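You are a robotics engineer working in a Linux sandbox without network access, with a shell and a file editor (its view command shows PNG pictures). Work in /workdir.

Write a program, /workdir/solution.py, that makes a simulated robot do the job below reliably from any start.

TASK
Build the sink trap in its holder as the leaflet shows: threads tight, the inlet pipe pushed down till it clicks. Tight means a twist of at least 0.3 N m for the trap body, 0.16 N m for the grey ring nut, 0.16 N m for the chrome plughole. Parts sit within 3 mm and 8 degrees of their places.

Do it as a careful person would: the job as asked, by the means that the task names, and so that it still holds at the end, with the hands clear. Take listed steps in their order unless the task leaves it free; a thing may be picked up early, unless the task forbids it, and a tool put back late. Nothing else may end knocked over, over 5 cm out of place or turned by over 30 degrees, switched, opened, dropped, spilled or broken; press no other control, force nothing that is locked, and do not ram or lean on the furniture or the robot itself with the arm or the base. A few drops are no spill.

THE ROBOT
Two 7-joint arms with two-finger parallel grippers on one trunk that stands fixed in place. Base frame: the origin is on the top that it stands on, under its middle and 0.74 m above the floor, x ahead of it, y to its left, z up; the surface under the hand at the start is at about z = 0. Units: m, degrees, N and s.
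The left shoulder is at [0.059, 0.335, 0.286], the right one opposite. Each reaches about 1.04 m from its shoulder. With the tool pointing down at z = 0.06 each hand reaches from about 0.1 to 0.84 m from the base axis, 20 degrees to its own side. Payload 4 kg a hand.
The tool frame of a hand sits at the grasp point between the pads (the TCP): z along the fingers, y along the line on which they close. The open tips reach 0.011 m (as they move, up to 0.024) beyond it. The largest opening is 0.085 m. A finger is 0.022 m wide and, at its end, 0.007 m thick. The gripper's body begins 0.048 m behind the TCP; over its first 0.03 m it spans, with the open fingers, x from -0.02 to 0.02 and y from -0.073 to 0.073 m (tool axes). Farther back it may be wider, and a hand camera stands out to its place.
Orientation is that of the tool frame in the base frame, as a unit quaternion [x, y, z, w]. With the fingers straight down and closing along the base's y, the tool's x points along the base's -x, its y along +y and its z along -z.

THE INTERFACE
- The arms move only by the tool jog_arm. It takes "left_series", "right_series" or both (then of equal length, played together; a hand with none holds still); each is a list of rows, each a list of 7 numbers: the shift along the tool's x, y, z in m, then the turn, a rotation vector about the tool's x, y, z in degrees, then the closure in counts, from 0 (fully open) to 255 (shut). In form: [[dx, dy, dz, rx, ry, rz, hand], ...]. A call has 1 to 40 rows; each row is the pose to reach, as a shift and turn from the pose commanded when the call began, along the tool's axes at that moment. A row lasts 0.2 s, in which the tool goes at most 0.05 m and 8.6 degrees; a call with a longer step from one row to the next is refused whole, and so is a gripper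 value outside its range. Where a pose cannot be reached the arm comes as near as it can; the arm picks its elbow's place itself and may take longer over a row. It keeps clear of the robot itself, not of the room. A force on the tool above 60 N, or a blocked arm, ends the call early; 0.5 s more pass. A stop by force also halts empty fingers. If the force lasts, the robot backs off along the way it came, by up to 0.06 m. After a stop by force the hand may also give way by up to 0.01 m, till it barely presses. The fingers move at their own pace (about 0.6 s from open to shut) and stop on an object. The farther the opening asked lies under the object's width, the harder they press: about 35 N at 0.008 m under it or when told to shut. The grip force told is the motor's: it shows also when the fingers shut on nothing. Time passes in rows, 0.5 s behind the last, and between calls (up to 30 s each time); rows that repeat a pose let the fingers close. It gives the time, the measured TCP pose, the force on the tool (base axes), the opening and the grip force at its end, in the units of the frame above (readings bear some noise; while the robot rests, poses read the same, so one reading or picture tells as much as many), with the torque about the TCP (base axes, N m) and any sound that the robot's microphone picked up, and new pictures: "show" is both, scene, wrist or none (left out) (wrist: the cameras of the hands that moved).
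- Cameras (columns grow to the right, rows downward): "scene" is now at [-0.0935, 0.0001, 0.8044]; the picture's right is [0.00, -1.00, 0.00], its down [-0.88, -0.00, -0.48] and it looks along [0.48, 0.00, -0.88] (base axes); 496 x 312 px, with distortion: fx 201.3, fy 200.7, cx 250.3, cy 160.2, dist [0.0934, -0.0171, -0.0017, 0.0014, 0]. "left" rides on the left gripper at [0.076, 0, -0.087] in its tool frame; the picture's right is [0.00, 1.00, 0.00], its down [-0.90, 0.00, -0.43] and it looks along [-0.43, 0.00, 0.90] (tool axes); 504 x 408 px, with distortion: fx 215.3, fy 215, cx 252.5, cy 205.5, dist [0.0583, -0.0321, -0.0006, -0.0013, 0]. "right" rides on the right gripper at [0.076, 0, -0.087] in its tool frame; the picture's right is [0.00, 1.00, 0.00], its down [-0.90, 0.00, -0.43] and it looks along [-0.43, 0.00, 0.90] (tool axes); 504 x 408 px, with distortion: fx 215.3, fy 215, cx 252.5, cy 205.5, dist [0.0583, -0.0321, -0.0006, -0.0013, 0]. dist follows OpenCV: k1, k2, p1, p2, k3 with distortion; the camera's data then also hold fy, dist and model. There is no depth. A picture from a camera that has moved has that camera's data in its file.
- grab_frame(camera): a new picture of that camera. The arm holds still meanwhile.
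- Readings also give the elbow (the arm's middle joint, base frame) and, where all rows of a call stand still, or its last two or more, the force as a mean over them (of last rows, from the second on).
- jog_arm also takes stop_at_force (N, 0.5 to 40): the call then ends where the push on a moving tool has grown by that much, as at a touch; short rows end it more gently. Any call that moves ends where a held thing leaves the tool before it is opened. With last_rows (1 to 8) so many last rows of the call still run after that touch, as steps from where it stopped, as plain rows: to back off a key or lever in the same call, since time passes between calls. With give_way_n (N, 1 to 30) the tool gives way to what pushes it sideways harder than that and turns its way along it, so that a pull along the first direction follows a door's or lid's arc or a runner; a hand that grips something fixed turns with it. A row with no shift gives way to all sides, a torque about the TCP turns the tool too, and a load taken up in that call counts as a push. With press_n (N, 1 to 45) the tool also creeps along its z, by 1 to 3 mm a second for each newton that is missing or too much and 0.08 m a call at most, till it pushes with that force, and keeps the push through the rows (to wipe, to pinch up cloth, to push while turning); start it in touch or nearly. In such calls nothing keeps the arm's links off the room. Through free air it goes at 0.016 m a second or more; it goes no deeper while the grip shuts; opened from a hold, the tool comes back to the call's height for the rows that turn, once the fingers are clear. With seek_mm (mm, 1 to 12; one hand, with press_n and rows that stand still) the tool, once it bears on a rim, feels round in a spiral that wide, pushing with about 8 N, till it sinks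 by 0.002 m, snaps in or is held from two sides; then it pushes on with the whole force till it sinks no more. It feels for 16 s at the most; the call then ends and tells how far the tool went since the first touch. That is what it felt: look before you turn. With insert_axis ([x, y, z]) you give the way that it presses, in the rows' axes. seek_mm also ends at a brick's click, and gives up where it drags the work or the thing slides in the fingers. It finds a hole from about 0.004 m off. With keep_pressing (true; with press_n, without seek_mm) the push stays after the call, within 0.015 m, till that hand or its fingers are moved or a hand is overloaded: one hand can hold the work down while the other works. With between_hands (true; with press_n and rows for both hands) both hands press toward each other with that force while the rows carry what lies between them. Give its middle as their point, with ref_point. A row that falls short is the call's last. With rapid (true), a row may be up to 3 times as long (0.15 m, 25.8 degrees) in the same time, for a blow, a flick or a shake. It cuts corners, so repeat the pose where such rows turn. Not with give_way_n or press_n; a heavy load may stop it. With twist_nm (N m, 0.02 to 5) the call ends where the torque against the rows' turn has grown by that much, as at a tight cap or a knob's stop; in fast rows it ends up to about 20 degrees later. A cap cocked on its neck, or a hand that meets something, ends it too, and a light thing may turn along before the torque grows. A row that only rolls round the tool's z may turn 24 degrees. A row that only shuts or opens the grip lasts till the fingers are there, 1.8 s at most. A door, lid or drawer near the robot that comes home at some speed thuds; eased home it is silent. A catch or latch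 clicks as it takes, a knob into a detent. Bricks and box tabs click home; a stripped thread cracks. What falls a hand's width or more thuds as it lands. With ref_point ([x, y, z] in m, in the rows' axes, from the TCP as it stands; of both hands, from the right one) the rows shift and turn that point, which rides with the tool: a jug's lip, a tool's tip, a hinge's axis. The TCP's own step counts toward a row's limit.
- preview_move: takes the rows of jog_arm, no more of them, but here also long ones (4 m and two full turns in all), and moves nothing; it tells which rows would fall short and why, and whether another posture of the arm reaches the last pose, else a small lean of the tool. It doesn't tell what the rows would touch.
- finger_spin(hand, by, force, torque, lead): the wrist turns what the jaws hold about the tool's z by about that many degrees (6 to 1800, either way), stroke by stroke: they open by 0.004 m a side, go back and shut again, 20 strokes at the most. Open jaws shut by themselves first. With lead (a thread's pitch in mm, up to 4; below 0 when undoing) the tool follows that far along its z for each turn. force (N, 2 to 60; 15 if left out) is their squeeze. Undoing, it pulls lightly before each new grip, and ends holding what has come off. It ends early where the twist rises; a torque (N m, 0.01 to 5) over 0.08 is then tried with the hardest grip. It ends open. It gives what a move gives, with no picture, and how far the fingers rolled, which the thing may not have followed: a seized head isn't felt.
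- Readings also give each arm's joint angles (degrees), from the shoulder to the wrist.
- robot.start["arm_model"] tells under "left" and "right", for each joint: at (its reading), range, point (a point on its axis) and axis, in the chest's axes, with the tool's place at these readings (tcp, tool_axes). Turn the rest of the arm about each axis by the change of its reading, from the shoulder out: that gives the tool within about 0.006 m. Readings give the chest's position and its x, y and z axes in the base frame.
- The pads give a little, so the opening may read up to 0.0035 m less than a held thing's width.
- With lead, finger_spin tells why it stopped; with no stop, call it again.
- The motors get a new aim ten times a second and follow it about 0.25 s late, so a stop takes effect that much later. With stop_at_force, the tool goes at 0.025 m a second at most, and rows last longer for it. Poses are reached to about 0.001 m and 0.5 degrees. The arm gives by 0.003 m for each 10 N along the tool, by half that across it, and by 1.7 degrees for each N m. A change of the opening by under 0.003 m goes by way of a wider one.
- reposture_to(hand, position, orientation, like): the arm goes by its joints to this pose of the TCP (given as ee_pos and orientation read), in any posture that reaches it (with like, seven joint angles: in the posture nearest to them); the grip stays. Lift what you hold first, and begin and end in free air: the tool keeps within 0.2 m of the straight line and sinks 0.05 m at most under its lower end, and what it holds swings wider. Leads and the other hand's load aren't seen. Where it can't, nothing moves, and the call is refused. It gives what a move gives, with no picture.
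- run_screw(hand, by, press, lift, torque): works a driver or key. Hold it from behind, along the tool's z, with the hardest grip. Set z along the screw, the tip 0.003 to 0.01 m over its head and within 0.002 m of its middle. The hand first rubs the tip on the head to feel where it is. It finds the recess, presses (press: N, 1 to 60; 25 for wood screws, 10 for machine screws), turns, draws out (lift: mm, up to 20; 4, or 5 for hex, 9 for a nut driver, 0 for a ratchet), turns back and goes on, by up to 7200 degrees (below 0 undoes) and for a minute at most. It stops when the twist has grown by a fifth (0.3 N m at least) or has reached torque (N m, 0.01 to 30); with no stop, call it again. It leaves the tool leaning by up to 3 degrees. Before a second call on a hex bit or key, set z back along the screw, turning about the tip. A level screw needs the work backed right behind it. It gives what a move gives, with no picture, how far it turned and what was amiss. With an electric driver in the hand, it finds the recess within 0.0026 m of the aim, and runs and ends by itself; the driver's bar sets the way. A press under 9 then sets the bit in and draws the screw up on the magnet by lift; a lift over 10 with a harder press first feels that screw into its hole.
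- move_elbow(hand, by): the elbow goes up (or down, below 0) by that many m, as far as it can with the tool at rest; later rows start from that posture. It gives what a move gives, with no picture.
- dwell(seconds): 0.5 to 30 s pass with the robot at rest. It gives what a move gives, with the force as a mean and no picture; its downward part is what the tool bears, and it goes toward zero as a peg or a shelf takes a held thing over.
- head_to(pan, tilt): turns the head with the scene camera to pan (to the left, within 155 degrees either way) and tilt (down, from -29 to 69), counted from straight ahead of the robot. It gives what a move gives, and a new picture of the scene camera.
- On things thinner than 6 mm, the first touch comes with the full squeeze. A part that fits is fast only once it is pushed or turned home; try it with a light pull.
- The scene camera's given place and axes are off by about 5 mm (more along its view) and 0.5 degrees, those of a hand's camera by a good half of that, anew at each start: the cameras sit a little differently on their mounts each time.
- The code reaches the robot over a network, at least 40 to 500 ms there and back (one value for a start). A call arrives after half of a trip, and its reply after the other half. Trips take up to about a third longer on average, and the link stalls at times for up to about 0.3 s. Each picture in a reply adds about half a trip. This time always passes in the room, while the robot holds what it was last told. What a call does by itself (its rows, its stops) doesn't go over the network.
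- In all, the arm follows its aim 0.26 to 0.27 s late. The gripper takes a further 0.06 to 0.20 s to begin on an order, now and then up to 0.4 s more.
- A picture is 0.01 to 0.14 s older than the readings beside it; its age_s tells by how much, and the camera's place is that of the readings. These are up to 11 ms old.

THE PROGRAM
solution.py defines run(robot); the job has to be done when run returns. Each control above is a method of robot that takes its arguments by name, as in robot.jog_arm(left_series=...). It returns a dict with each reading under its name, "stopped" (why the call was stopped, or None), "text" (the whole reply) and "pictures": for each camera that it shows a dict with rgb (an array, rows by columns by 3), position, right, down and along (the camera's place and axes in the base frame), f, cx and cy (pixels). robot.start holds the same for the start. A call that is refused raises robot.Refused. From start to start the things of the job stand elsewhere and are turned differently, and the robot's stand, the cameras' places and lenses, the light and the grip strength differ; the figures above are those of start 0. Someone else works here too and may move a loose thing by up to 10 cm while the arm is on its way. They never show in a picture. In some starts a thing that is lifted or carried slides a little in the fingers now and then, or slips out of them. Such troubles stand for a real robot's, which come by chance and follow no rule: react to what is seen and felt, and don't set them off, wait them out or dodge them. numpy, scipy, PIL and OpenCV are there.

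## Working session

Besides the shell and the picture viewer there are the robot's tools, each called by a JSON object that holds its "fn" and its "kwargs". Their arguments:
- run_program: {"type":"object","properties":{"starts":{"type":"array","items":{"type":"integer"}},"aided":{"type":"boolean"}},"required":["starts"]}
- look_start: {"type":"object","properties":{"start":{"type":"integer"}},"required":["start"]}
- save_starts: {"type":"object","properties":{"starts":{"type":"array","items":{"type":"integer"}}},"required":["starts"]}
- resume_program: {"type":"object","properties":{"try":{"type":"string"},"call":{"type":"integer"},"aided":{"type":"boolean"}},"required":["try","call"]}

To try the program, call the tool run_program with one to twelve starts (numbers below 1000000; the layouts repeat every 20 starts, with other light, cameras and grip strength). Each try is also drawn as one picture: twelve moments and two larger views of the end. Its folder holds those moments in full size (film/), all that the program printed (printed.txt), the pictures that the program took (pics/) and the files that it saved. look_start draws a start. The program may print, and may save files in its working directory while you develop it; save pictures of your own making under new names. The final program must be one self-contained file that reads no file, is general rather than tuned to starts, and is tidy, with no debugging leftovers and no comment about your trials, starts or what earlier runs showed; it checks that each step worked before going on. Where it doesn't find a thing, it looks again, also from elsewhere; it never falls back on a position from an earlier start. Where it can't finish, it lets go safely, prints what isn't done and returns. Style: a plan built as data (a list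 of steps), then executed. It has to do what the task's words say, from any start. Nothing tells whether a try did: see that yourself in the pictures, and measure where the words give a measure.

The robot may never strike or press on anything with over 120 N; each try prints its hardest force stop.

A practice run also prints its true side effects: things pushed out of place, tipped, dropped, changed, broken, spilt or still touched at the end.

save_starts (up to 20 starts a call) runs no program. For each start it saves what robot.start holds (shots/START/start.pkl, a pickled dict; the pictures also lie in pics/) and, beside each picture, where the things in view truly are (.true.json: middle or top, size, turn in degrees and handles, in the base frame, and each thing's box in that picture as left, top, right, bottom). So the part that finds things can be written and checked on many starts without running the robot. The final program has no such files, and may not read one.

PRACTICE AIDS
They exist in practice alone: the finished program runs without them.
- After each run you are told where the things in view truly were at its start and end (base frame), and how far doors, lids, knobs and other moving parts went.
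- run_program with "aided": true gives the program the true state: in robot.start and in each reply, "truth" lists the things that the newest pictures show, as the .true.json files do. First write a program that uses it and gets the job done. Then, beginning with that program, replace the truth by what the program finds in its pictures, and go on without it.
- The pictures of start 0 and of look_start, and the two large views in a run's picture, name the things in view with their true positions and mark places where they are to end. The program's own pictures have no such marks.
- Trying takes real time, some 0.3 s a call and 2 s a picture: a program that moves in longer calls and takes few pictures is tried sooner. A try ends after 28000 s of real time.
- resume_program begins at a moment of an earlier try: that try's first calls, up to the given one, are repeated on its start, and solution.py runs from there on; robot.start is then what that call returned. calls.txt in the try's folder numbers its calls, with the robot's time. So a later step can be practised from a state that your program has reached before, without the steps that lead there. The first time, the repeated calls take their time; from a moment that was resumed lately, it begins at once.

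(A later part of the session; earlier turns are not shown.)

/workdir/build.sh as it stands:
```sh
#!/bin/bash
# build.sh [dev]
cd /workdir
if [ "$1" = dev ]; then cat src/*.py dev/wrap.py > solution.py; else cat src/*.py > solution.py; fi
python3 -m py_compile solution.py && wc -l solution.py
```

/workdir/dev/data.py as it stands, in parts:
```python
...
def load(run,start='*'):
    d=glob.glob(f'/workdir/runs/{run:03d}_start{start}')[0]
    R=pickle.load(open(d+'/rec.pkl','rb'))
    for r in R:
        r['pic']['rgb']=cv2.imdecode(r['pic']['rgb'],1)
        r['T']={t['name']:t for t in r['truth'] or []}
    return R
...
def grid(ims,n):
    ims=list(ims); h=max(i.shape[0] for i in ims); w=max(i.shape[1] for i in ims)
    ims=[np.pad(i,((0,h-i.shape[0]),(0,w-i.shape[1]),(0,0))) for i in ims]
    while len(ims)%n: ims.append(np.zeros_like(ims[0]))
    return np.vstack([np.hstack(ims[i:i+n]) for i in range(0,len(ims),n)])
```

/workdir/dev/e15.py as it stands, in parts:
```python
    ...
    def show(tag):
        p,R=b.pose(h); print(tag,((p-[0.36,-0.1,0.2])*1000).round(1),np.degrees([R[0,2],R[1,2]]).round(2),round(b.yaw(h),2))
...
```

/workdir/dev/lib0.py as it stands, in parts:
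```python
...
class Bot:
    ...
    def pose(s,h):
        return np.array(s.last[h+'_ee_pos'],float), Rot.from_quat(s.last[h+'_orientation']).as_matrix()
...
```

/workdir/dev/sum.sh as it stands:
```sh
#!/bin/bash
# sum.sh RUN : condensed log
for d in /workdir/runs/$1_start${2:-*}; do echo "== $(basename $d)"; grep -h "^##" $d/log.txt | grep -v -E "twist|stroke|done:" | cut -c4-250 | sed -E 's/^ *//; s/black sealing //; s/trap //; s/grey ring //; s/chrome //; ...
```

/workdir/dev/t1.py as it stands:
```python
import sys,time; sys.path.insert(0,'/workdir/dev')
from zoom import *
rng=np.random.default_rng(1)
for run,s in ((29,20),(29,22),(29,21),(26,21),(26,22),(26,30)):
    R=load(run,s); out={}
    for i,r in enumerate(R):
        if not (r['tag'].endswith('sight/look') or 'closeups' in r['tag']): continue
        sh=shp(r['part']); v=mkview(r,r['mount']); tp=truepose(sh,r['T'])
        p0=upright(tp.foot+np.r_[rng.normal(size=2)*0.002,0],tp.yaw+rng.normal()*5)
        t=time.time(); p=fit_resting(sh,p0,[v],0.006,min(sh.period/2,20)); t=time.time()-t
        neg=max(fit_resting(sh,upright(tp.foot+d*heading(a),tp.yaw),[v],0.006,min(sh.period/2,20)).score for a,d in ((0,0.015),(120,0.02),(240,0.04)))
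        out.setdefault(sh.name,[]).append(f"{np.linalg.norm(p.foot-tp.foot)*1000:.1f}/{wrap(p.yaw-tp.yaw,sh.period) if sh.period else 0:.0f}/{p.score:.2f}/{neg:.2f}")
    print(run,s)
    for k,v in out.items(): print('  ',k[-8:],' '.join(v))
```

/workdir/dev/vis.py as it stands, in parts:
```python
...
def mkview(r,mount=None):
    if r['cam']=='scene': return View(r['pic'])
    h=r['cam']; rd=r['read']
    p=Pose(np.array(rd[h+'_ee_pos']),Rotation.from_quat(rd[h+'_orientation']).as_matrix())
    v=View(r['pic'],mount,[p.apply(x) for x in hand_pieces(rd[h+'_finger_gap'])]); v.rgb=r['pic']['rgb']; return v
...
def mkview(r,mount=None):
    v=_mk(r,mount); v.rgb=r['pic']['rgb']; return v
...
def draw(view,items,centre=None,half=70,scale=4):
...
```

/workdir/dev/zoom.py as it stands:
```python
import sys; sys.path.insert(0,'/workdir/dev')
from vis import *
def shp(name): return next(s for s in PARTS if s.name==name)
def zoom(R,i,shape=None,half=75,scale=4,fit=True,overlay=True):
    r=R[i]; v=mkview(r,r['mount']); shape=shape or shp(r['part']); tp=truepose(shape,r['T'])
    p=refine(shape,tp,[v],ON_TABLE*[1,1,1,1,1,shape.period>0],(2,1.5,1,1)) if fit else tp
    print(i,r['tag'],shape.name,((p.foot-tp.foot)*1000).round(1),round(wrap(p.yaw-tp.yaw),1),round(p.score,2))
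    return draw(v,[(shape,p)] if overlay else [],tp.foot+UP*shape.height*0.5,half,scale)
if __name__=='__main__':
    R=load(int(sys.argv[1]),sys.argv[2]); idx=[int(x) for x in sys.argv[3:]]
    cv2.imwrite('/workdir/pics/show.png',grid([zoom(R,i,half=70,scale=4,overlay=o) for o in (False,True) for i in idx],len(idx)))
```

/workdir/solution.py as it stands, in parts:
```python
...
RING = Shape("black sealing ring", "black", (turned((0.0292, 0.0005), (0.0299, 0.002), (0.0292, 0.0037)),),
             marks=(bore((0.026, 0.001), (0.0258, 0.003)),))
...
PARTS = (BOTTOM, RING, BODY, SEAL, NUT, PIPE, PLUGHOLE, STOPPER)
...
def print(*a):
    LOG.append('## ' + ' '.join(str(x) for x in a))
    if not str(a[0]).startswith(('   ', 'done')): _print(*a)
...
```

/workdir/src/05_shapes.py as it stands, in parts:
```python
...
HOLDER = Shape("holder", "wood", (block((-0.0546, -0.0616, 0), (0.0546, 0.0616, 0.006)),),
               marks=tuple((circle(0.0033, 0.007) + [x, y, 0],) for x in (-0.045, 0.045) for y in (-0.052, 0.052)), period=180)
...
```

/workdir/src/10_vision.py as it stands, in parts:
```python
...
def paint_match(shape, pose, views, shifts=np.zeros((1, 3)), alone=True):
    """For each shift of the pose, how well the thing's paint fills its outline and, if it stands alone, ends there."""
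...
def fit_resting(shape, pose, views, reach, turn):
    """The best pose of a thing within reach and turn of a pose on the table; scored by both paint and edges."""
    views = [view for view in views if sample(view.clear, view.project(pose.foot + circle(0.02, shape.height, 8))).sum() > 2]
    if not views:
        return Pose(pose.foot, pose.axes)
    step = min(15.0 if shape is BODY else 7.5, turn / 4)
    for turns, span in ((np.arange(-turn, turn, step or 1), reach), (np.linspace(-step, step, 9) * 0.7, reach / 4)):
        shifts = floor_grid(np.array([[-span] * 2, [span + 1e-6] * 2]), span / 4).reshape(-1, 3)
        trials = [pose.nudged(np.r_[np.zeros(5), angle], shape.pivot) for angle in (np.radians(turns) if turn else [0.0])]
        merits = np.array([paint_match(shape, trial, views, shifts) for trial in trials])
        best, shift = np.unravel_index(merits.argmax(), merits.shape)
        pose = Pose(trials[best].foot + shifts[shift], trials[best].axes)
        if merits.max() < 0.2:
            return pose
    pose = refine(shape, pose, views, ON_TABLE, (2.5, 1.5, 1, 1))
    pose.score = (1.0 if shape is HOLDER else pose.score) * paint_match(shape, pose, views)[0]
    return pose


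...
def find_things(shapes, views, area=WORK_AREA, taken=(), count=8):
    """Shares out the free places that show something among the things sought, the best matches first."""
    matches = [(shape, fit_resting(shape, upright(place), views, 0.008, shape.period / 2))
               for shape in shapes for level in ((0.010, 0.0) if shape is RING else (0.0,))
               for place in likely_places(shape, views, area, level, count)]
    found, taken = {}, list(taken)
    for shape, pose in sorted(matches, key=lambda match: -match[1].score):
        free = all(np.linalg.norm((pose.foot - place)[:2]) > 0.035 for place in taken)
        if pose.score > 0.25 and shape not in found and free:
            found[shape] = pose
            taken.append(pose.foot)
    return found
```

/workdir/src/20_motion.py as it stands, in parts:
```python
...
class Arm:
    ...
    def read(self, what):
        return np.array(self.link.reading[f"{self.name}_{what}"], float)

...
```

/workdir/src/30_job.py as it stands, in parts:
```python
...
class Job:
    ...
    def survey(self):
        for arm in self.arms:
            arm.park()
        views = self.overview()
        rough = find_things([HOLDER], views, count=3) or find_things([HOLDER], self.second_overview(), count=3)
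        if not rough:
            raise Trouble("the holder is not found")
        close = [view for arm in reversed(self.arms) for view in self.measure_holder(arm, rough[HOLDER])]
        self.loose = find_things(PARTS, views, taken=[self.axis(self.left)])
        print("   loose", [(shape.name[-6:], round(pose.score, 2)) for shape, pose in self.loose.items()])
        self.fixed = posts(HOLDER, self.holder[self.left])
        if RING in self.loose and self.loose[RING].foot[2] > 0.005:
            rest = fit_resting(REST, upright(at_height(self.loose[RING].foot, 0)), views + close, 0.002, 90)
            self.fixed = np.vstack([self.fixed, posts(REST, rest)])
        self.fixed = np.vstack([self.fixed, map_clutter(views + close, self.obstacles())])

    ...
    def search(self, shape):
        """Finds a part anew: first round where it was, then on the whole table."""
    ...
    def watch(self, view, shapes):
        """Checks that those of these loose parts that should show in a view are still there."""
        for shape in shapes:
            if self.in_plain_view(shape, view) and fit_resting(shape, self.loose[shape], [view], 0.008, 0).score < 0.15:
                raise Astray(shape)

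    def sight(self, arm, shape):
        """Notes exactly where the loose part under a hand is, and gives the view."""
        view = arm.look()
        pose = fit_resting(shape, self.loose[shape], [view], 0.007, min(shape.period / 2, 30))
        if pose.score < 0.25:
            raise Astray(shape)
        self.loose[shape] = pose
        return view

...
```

```bash
cd /workdir && python - <<'EOF'
import re
p='src/10_vision.py'; s=open(p).read()
s=s.replace("""    pose.score = (1.0 if shape is HOLDER else pose.score) * paint_match(shape, pose, views)[0]
""","""    pose.score = (1.0 if shape is HOLDER else pose.score) * math.sqrt(max(0.0, paint_match(shape, pose, views)[0]))
""")
s=s.replace("if pose.score > 0.25 and shape not in found","if pose.score > 0.35 and shape not in found")
open(p,'w').write(s)
EOF
cat dev/t3.py; python dev/t1.py
```

```text
import sys,time; sys.path.insert(0,'/workdir/dev')
from zoom import *
IN=np.array([0.002, 0.0003, 0.002, 0.003, 0.04, 0.05])
def hv(r):
    v=mkview(r,r['mount']); h=r['cam']; rd=r['read']
    tool=Pose(np.array(rd[h+'_ee_pos']),Rotation.from_quat(rd[h+'_orientation']).as_matrix())
    v.origin, v.axes = tool.inverse().apply(v.origin), v.axes @ tool.axes
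    return v,tool
def d(p,q,sh):
    return f"{((p.apply(UP*sh.pivot)-q.apply(UP*sh.pivot))*1000).round(1)} {Rotation.from_matrix(p.axes@q.axes.T).as_rotvec(degrees=True)[1:].round(1)} {p.score:.2f}"
for run,s in ((29,20),(29,22),(28,20),(27,20)):
    try: R=load(run,s)
    except Exception as e: continue
    for i,r in enumerate(R):
        if 'look_at_fingers' in r['tag']:
            sh=shp(r['part']); g=Pose(*r['grip'])
            v0,t0=hv(R[i-1]); v1,t1=hv(r)
            a=refine(sh,g,[v0],IN,(2,2,1.5,1,1)); b=refine(sh,a,[v1],IN,(2,2,1.5,1,1))
            print(s,sh.name[-8:],'base',d(a,g,sh),' | rel',d(b,a,sh))
29 20
   p bottom 0.5/-2/0.70/0.00 0.9/-0/0.72/0.00
   ing ring 0.1/0/0.89/0.00 0.5/0/0.84/0.00
   rap body 0.8/0/0.72/0.00 0.8/0/0.69/0.00
   red seal 0.4/0/0.95/0.00 0.3/0/0.91/0.00
   ring nut 0.3/0/0.74/0.00 0.7/0/0.73/0.00
   let pipe 0.9/0/0.70/0.00 0.3/0/0.64/0.00 0.5/0/0.79/0.00 0.2/0/0.76/0.00
   plughole 0.6/0/0.65/0.00 0.5/0/0.66/0.00
    stopper 0.6/0/0.90/0.00 0.7/0/0.83/0.00
29 22
   p bottom 0.9/1/0.75/0.00 1.3/0/0.66/0.00
   ing ring 0.8/0/0.93/0.00 0.7/0/0.89/0.00
   rap body 0.5/-0/0.67/0.00 0.4/-0/0.62/0.00 0.3/-0/0.66/0.00 0.4/0/0.64/0.00 0.8/-1/0.68/0.00 0.7/-1/0.66/0.00
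   red seal 0.8/0/0.92/0.00 0.5/0/0.92/0.00
   ring nut 0.3/0/0.68/0.00 0.3/0/0.75/0.00
   let pipe 0.6/0/0.70/0.00 0.5/0/0.64/0.00
   plughole 0.4/0/0.66/0.00 0.3/0/0.68/0.00
29 21
   p bottom 0.7/5/0.71/0.00 1.1/-1/0.69/0.00
26 21
   p bottom 0.5/0/0.79/0.00 0.9/-1/0.72/0.00 0.7/-1/0.69/0.00 0.5/-7/0.82/0.00 0.8/-1/0.56/0.33
   ing ring 0.5/0/0.92/0.00 0.7/0/0.86/0.00 0.8/0/0.87/0.00 0.7/0/0.83/0.00 0.6/0/0.93/0.00
   rap body 0.2/0/0.81/0.00 0.3/0/0.66/0.00 0.4/-0/0.73/0.00 0.4/-0/0.83/0.00 0.2/-0/0.55/0.00
   red seal 0.3/0/0.94/0.00 0.3/0/0.94/0.00 0.3/0/0.87/0.00 0.6/0/0.87/0.00
   ring nut 0.6/0/0.56/0.00 0.9/0/0.65/0.00 0.8/0/0.68/0.00 0.7/0/0.72/0.00 0.9/0/0.70/0.00
   let pipe 1.0/0/0.79/0.00 0.3/0/0.61/0.00 0.3/0/0.77/0.00 0.5/0/0.85/0.00 0.6/0/0.52/0.00
   plughole 1.0/0/0.76/0.00 1.9/0/0.55/0.00 0.6/0/0.78/0.00 0.8/0/0.72/0.00
    stopper 0.5/0/0.89/0.00 1.5/0/0.89/0.00 0.6/0/0.86/0.00 1.0/0/0.92/0.00
26 22
   p bottom 0.9/0/0.76/0.17 1.0/-2/0.74/0.00 1.2/-21/0.68/0.00 0.8/3/0.82/0.00 1.0/-1/0.68/0.25
   ing ring 0.9/0/0.85/0.00 0.6/0/0.82/0.00 0.7/0/0.92/0.00 0.2/0/0.88/0.00 0.8/0/0.92/0.00
   rap body 0.7/-1/0.68/0.00 0.7/-0/0.59/0.00 0.8/-0/0.63/0.00 0.3/-0/0.78/0.00 0.6/-0/0.56/0.22
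   red seal 0.3/0/0.94/0.00 0.8/0/0.92/0.00 0.6/0/0.92/0.00
   ring nut 0.4/0/0.65/0.00 0.2/0/0.78/0.09 0.4/0/0.67/0.00 0.3/0/0.72/0.00
   let pipe 0.6/0/0.71/0.00 0.6/0/0.54/0.00 0.6/0/0.70/0.00 0.8/0/0.86/0.00 0.2/0/0.47/0.00
   plughole 0.8/0/0.68/0.00 1.4/0/0.54/0.00 1.0/0/0.77/0.00 1.1/0/0.75/0.00 1.2/0/0.45/0.15
    stopper 0.4/0/0.87/0.00
26 30
   p bottom 0.5/-2/0.80/0.00 0.3/0/0.61/0.00 0.3/2/0.71/0.00 0.2/-1/0.77/0.00 0.7/1/0.50/0.00
   ing ring 0.3/0/0.82/0.00 0.5/0/0.51/0.00 0.4/0/0.85/0.00 0.5/0/0.80/0.00 10.3/0/0.00/0.00
   rap body 0.5/-1/0.75/0.33 0.8/-0/0.64/0.00 0.7/0/0.70/0.00 0.4/0/0.77/0.00 0.8/0/0.59/0.23
   red seal 0.6/0/0.94/0.00 0.8/0/0.95/0.00 0.8/0/0.93/0.00 0.8/0/0.92/0.00 0.9/0/0.94/0.00
   ring nut 0.3/0/0.75/0.00 0.8/0/0.72/0.00 0.4/0/0.78/0.77
   let pipe 0.5/0/0.75/0.00 0.0/0/0.63/0.00 0.7/0/0.73/0.00 0.9/0/0.83/0.00 0.4/0/0.59/0.00
   plughole 0.8/0/0.75/0.00 1.3/0/0.51/0.00 1.0/0/0.73/0.00 1.2/0/0.82/0.00 0.8/0/0.43/0.43
    stopper 0.6/0/0.87/0.00 1.0/0/0.66/0.00 1.0/0/0.89/0.00 1.0/0/0.94/0.00 0.9/0/0.67/0.68
```

```bash
cd /workdir && python - <<'EOF'
p='src/30_job.py'; s=open(p).read()
s=s.replace("""        print("   loose", [(shape""","""        for shape in PARTS:
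            if shape not in self.loose:
                self.search(shape)
        print("   loose", [(shape""")
s=s.replace("if RING in self.loose and self.loose[RING].foot[2] > 0.005:","if self.loose[RING].foot[2] > 0.005:")
s=s.replace("[view], 0.008, 0).score < 0.15","[view], 0.008, 0).score < 0.22")
s=s.replace("        if pose.score < 0.25:\n            raise Astray","        if pose.score < 0.38:\n            raise Astray")
open(p,'w').write(s)
EOF
./build.sh dev && python -c "import ast;ast.parse(open('solution.py').read())"
```

```text
1386 solution.py
```

{"fn": "run_program", "kwargs": {"starts": [21,25], "aided": true}}

```text
start 21: the program ran to its end; ended at 684 s after 378 calls; force stops 0; side effects: none; picture: runs/032_start21/film.png
truly, at the start (base frame, m): trap bottom middle [0.351, 0.223, 0.026], turned -49.0 degrees; black sealing ring middle [0.265, 0.072, 0.012], turned -108.0 degrees; red seal middle [0.474, 0.116, 0.006], turned -98.0 degrees; blue stopper middle [0.248, -0.192, 0.014], turned -118.0 degrees; trap body middle [0.159, 0.05, 0.036], turned 106.0 degrees; grey ring nut middle [0.196, -0.072, 0.009], turned 122.0 degrees; inlet pipe middle [0.322, -0.177, 0.036], turned 168.0 degrees; chrome plughole middle [0.473, -0.135, 0.014], turned -149.0 degrees; trap leaflet middle [0.631, -0.05, 0.133], turned -91.0 degrees; cross handle middle [0.368, 0.54, 0.142], turned -90.0 degrees; red scrap tray middle [0.298, 0.36, 0.009], turned -90.0 degrees; brass tap head middle [0.368, 0.54, 0.111], turned -90.0 degrees; tap leaflet middle [0.631, 0.52, 0.133], turned -90.0 degrees; seal rest middle [0.265, 0.072, 0.005], turned -108.0 degrees
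truly, at the end (base frame, m): trap bottom middle [0.368, -0.03, 0.032], turned -93.0 degrees; blue stopper middle [0.248, -0.192, 0.014], turned -118.0 degrees; trap body middle [0.368, -0.044, 0.085], turned -91.0 degrees; grey ring nut middle [0.368, -0.03, 0.123], turned 157.0 degrees; inlet pipe middle [0.368, -0.03, 0.123], turned -172.0 degrees; chrome plughole middle [0.414, -0.094, 0.018], turned -102.0 degrees; cross handle middle [0.368, 0.54, 0.142], turned -90.0 degrees; brass tap head middle [0.368, 0.54, 0.111], turned -90.0 degrees; dark peg middle [0.258, -0.618, 0.065], turned -90.0 degrees; pale dowel middle [0.208, -0.618, 0.049], turned -90.0 degrees; pale dowel middle [0.258, -0.568, 0.049], turned -90.0 degrees; pale dowel middle [0.208, -0.568, 0.049], turned -90.0 degrees; pale dowel middle [0.158, -0.618, 0.049], turned -90.0 degrees; pale dowel middle [0.158, -0.568, 0.049], turned -90.0 degrees; dowel block middle [0.208, -0.593, 0.013], turned -90.0 degrees; rack foot middle [0.31, -0.685, 0.02], turned -90.0 degrees
stopped because the chrome plughole could not be picked up; not done: screw in the chrome plughole; put in the blue stopper

start 25: the program ran to its end; ended at 785 s after 399 calls; force stops 0; side effects: none; picture: runs/032_start25/film.png
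truly, at the start (base frame, m): trap bottom middle [0.231, -0.194, 0.026], turned 131.0 degrees; black sealing ring middle [0.333, 0.064, 0.012], turned -57.0 degrees; red seal middle [0.18, -0.027, 0.006], turned -55.0 degrees; blue stopper middle [0.388, -0.328, 0.014], turned 23.0 degrees; trap body middle [0.455, 0.193, 0.036], turned -77.0 degrees; grey ring nut middle [0.472, -0.053, 0.009], turned 127.0 degrees; inlet pipe middle [0.383, -0.212, 0.036], turned -19.0 degrees; chrome plughole middle [0.349, -0.456, 0.014], turned -111.0 degrees; seal rest middle [0.333, 0.064, 0.005], turned -57.0 degrees; trap leaflet middle [0.632, -0.14, 0.133], turned -91.0 degrees; red scrap tray middle [0.298, 0.26, 0.009], turned -90.0 degrees; pale dowel middle [0.258, -0.668, 0.049], turned -90.0 degrees; cross handle middle [0.368, 0.44, 0.142], turned -90.0 degrees; brass tap head middle [0.368, 0.44, 0.111], turned -90.0 degrees; pale dowel middle [0.208, -0.668, 0.049], turned -90.0 degrees; dark peg middle [0.258, -0.718, 0.065], turned -90.0 degrees
truly, at the end (base frame, m): trap bottom middle [0.368, -0.13, 0.032], turned 153.0 degrees; blue stopper middle [0.368, -0.129, 0.176], turned 53.0 degrees; trap body middle [0.369, -0.144, 0.085], turned -86.0 degrees; grey ring nut middle [0.368, -0.13, 0.123], turned 128.0 degrees; inlet pipe middle [0.368, -0.13, 0.123], turned -54.0 degrees; chrome plughole middle [0.368, -0.13, 0.157], turned -66.0 degrees; cross handle middle [0.368, 0.44, 0.142], turned -90.0 degrees; dark peg middle [0.258, -0.718, 0.065], turned -90.0 degrees; pale dowel middle [0.258, -0.668, 0.049], turned -90.0 degrees; pale dowel middle [0.208, -0.668, 0.049], turned -90.0 degrees; pale dowel middle [0.158, -0.668, 0.049], turned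 -90.0 degrees; pale dowel middle [0.208, -0.718, 0.049], turned -90.0 degrees; brass tap head middle [0.368, 0.44, 0.111], turned -90.0 degrees; pale dowel middle [0.158, -0.718, 0.049], turned -90.0 degrees; dowel block middle [0.208, -0.693, 0.013], turned -90.0 degrees; rack foot middle [0.31, -0.785, 0.02], turned -90.0 degrees
```

```bash
cd /workdir && dev/sum.sh 032
```

```text
== 032_start21
holder right [0.3682 -0.0292 0. ] 0.2 1.0|holder left [0.3679 -0.0301 0. ] -0.0 0.99|loose [('g ring', 0.83), ('d seal', 0.76), ('topper', 0.76), ('t pipe', 0.7), ('ughole', 0.69), ('p body', 0.63), ('bottom', 0.61), ('ng nut', 0.6)]|inhand bottom [0.6 0.1 -0.5] [-0. -0.1 0.5] 0.94 |seat bottom 0 -0.2|seen bottom [0.6 -0.5 0.2] 0.2 -0.3 0.98|inhand ring [0.6 0.1 -0.7] [0. 0.3 0.1] 0.96 |seat ring 0 0.2|seen ring [1.1 0.1 0.4] 3.0 -0.0 0.76|inhand body [-0.2 -0.3 0.1] [0.3 0.4 -0.6] 0.76 |seat body 0 0.3|seen body [0.1 -0.6 -0.4] 0.2 -94.1 0.93|seen body [0.1 0.5 -0.8] 0.4 -90.8 0.91|inhand seal [-0.5 0. 0.6] [1.1 0.6 -0.6] 0.97 |seat seal 0 -0.5|seen seal [-0.6 0.5 -0.8] 0.5 -0.0 0.86|search nut [0.196 -0.072 0. ] [0.126 -0.094 0. ] 0.55|inhand nut [-0.4 0.3 0.4] [0.2 0.1 0.1] 0.92 |seat nut 0 0.3|seen nut [-0. 0. -0.1] 0.7 -0.0 0.92|seen nut [-0.1 0.3 -0.3] 0.7 -0.0 0.93|inhand pipe [0.2 -0.1 0.1] [0.4 0.2 -0.3] 0.83 |seat pipe 0 0.2|seen pipe [-1.7 1.6 -0. ] 2.0 -0.0 0.91|seen pipe [-2.2 1.5 -0.2] 2.2 -0.0 0.91|dropped plughole|search plughole [0.451 -0.103 0. ] [0.415 -0.091 0. ] 0.46|search plughole [0.415 -0.091 0. ] [0.415 -0.093 0. ] 0.5|search plughole [0.415 -0.093 0. ] [0.414 -0.093 0. ] 0.48|search plughole [0.414 -0.093 0. ] [0.414 -0.093 0. ] 0.5|search plughole [0.414 -0.093 0. ] [0.415 -0.093 0. ] 0.48|search plughole [0.415 -0.093 0. ] [0.415 -0.093 0. ] 0.47|search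 plughole [0.416 -0.096 0. ] [0.415 -0.094 0. ] 0.48|search plughole [0.415 -0.094 0. ] [0.413 -0.09 0. ] 0.41|search plughole [0.413 -0.09 0. ] [0.414 -0.093 0. ] 0.48
263 click/set_in/offer/seat/<lambda>/lower/move l heard: snap / stopped in row 3 (left hand): the force on the tool changed by as much as was asked; the commanded pose now lies on the row's line, as f
288 screw_into_pipe/set_in/offer/carry r stopped in row 8 (right hand): the held thing left the tool; the commanded pose is now the measured one
== 032_start25
holder right [0.368 -0.129 0. ] 0.0 0.98|holder left [0.3677 -0.1299 0. ] -0.1 0.99|loose [('g ring', 0.9), ('d seal', 0.8), ('topper', 0.74), ('t pipe', 0.67), ('p body', 0.64), ('bottom', 0.61), ('ughole', 0.6), ('ng nut', 0.58)]|search bottom [0.231 -0.193 0. ] [0.198 -0.142 0. ] 0.69|inhand bottom [0.4 0.1 -0.5] [0.1 0.1 0.5] 0.95 |seat bottom 0 0.2|seen bottom [-0. -0. 0.1] 0.4 -0.5 0.97|inhand ring [-0. 0.1 -0.2] [0.4 0.5 -0. ] 0.95 |seat ring 0 0.7|seen ring [-0.2 -0.3 0.6] 0.5 -0.1 0.74|aside pipe|inhand body [-0.1 0.2 -0.2] [0. -0.2 -0.1] 0.87 |seat body 0 0.0|seen body [-0.4 -0.4 -0.2] 0.4 -95.0 0.94|seen body [0.5 0.3 -0.6] 0.5 -91.3 0.9|inhand seal [0.9 0.1 -0.6] [0.8 0.3 0.2] 0.95 |seat seal 0 -1.1|seen seal [0.3 -1. -0.5] 0.3 -0.1 0.94|inhand nut [-0.1 0.4 0.2] [0.3 -0.3 -0.6] 0.92 |seat nut 0 0.4|seen nut [0.4 -0.1 0.1] 0.5 0.0 0.96|seen nut [0.2 -0.2 0.4] 0.4 0.0 0.97|inhand pipe [0.4 -0.2 0. ] [-0.5 0.3 0.4] 0.82 |seat pipe 0 0.2|seen pipe [-0.2 -0.2 0.3] 0.4 0.0 0.86|seen pipe [-1.4 0.4 0.3] 1.5 0.1 0.89|inhand plughole [0.1 -0.2 0. ] [0.3 0.8 -0. ] 0.8 |seat plughole 0 0.4|seen plughole [-0.6 0. 0.3] 1.3 0.0 0.78|seen plughole [-0.1 0.4 0.3] 2.3 -0.1 0.83|inhand stopper [0.8 -0. 0.3] [-0. 0.5 0.1] 0.87 |seat stopper 0 5.8|seat stopper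 1 -0.2|seen stopper [-0.1 0.5 -0.3] 0.3 0.0 1.0
282 click/set_in/offer/seat/<lambda>/lower/move r heard: snap / stopped in row 4 (right hand): the force on the tool changed by as much as was asked; the commanded pose now lies on the row's line, as 
```

View /workdir/runs/032_start21/film.png

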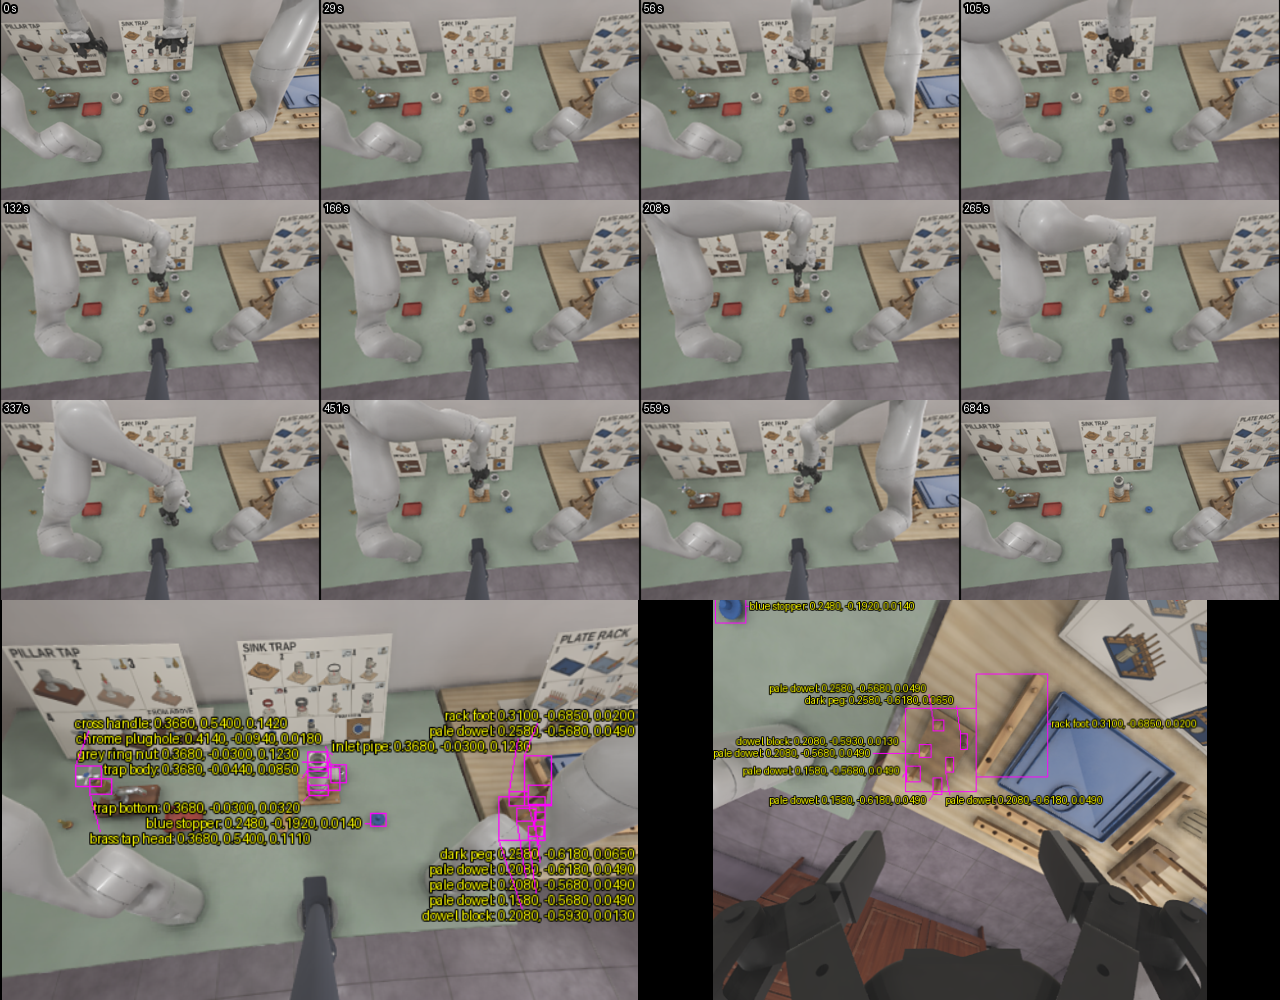

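```bash
cd /workdir && awk '$1>=280 && $1<=312' runs/032_start21/log.txt | cut -c1-260; python - <<'EOF'
import sys; sys.path.insert(0,'dev')
from zoom import *
R=load(32,21)
idx=[i for i,r in enumerate(R) if r['part']=='chrome plughole' and r['n']>288][:8]
print(idx, R[idx[-1]]['T']['chrome plughole'])
cv2.imwrite('pics/show.png',grid([draw(mkview(R[i],R[i]['mount']),[],np.array([0.414,-0.094,0.018]),60,3) for i in idx],4))
EOF
```

```text
280 screw_into_pipe/set_in/pick/take/move r t533.0 p[0.4741, -0.1355, 0.0641] y-129.9 z[-0.2  0.1] F[0.1, 0.2, 0.8] T[-0.01, -0.02, -0.01] g0.0785/0.3 J[11, 40, -21, 102, 20, 41, 7] 
281 screw_into_pipe/set_in/pick/take/sight/look PIC 71
282 screw_into_pipe/set_in/pick/take/settle/move r t534.1 p[0.4731, -0.1332, 0.0654] y-129.9 z[-0.2  0.1] F[1.1, -0.5, 0.1] T[0.03, -0.01, -0.02] g0.0785/0.0 J[11, 40, -21, 102, 20, 42, 7] 
283 screw_into_pipe/set_in/pick/take/move r t535.9 p[0.4727, -0.1337, 0.0379] y-129.9 z[-0.2  0.1] F[0.3, 0.1, -0.7] T[-0.02, -0.01, -0.01] g0.078/0.0 J[12, 43, -20, 103, 22, 38, 6] 
284 screw_into_pipe/set_in/pick/take/sight/look PIC 72
285 screw_into_pipe/set_in/pick/take/settle/move r t537.1 p[0.4734, -0.1335, 0.0375] y-129.9 z[-0.2  0.1] F[0.3, -0.2, 0.2] T[0.01, 0.02, -0.01] g0.078/0.1 J[12, 43, -20, 103, 22, 38, 6] 
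286 screw_into_pipe/set_in/pick/take/set_fingers r t538.7 p[0.4734, -0.1335, 0.0375] y-129.9 z[0. 0.] F[0.5, 0.3, -0.1] T[0.0, -0.01, 0.0] g0.0589/42.7 J[12, 43, -19, 103, 22, 38, 6] 
287 screw_into_pipe/set_in/pick/take/look PIC 73
288 screw_into_pipe/set_in/offer/carry r t541.1 p[0.4517, -0.1035, 0.1466] y-132.4 z[0.6 0.4] F[-0.6, 0.4, 0.5] T[0.04, -0.02, -0.01] g0.0482/0.0 J[13, 32, -25, 99, 16, 52, 3] stopped in row 8 (right hand): the held thing left the tool; the commanded pose is n
289 screw_into_pipe/set_in/release/set_fingers r t542.2 p[0.4515, -0.105, 0.1451] y-132.4 z[0.4 0.3] F[-0.7, 0.3, -0.1] T[0.03, -0.03, 0.01] g0.0716/0.1 J[13, 32, -25, 99, 16, 52, 3] 
290 screw_into_pipe/set_in/search/look_round/rise/move r t544.0 p[0.4525, -0.1049, 0.3015] y-132.4 z[0.4 0.3] F[0.3, 0.8, 0.4] T[0.01, 0.0, -0.05] g0.0716/0.1 J[11, 22, -28, 82, 10, 77, 8] 
291 screw_into_pipe/set_in/search/look_round/travel/move r t547.2 p[0.4511, -0.1027, 0.2983] y140.6 z[-0.1  0.1] F[0.1, -0.4, 0.2] T[-0.01, -0.01, -0.02] g0.0854/0.0 J[24, 21, -9, 83, 3, 77, -72] 
292 screw_into_pipe/set_in/search/look_round/look PIC 74
293 screw_into_pipe/set_in/search/look_round/travel/move r t551.9 p[0.4507, -0.1029, 0.2987] y-79.3 z[-0.2 -0.3] F[0.8, 0.4, -0.4] T[0.01, -0.01, 0.05] g0.0854/0.0 J[5, 25, -40, 82, 16, 79, 56] 
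294 screw_into_pipe/set_in/search/look_round/look PIC 75
295 screw_into_pipe/set_in/pick/take/approach/travel/move r t556.9 p[0.4144, -0.0912, 0.2987] y140.0 z[-0.1  0. ] F[0.1, 0.3, -0.1] T[0.03, 0.01, -0.02] g0.0854/0.0 J[26, 18, -10, 87, 3, 76, -77] 
296 screw_into_pipe/set_in/pick/take/approach/can_reach every row is in reach
297 screw_into_pipe/set_in/pick/take/look PIC 76
298 screw_into_pipe/set_in/pick/take/move r t559.1 p[0.4131, -0.0926, 0.094] y140.0 z[-0.1 -0.1] F[0.0, 0.3, 0.8] T[0.0, -0.01, 0.02] g0.078/0.1 J[27, 32, -9, 107, 8, 41, -81] 
299 screw_into_pipe/set_in/pick/take/sight/look PIC 77
300 screw_into_pipe/set_in/pick/search/look_round/rise/move r t561.3 p[0.4152, -0.0911, 0.2979] y140.0 z[-0.1  0. ] F[0.3, -0.5, 0.1] T[0.0, 0.0, -0.03] g0.078/0.1 J[26, 18, -10, 87, 3, 75, -77] 
301 screw_into_pipe/set_in/pick/search/look_round/travel/move r t562.2 p[0.4153, -0.0911, 0.3] y144.3 z[-0.1 -0.1] F[0.4, 0.1, 0.4] T[0.02, -0.01, -0.03] g0.0851/0.1 J[26, 18, -11, 87, 3, 76, -73] 
302 screw_into_pipe/set_in/pick/search/look_round/look PIC 78
303 screw_into_pipe/set_in/pick/search/look_round/travel/move r t566.9 p[0.4144, -0.0918, 0.3024] y-75.8 z[0.1 0.1] F[-0.5, -0.6, 0.1] T[0.02, 0.04, 0.02] g0.0851/0.1 J[6, 22, -41, 86, 14, 77, 57] 
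304 screw_into_pipe/set_in/pick/search/look_round/look PIC 79
305 screw_into_pipe/set_in/pick/take/approach/travel/move r t572.1 p[0.4144, -0.0929, 0.2994] y140.2 z[-0.  -0.1] F[-0.3, -0.1, -0.4] T[0.02, 0.01, 0.03] g0.0851/0.1 J[26, 18, -10, 87, 3, 76, -77] 
306 screw_into_pipe/set_in/pick/take/approach/can_reach every row is in reach
307 screw_into_pipe/set_in/pick/take/look PIC 80
308 screw_into_pipe/set_in/pick/take/move r t574.3 p[0.4142, -0.0918, 0.0953] y140.3 z[-0.2 -0.2] F[-0.7, -0.8, -0.1] T[0.01, -0.01, -0.01] g0.0779/0.1 J[27, 32, -9, 107, 8, 41, -81] 
309 screw_into_pipe/set_in/pick/take/sight/look PIC 81
310 screw_into_pipe/set_in/pick/search/look_round/rise/move r t576.5 p[0.414, -0.093, 0.2986] y140.2 z[0.1 0.1] F[-0.1, -0.9, -0.9] T[0.02, -0.02, -0.02] g0.0779/0.0 J[26, 17, -11, 88, 3, 75, -77] 
311 screw_into_pipe/set_in/pick/search/look_round/travel/move r t577.4 p[0.415, -0.0929, 0.2987] y144.0 z[0.1 0.1] F[0.0, -0.7, -0.2] T[-0.01, 0.04, -0.01] g0.0851/0.0 J[25, 18, -11, 88, 4, 75, -73] 
312 screw_into_pipe/set_in/pick/search/look_round/look PIC 82
[74, 75, 76, 77, 78, 79, 80, 81] {'name': 'chrome plughole', 'centre': [0.414, -0.094, 0.018], 'size': [0.059, 0.059, 0.027], 'yaw': -102.0, 'tilt': 171, 'foot_top_z': [-0.002, 0.038]}
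```

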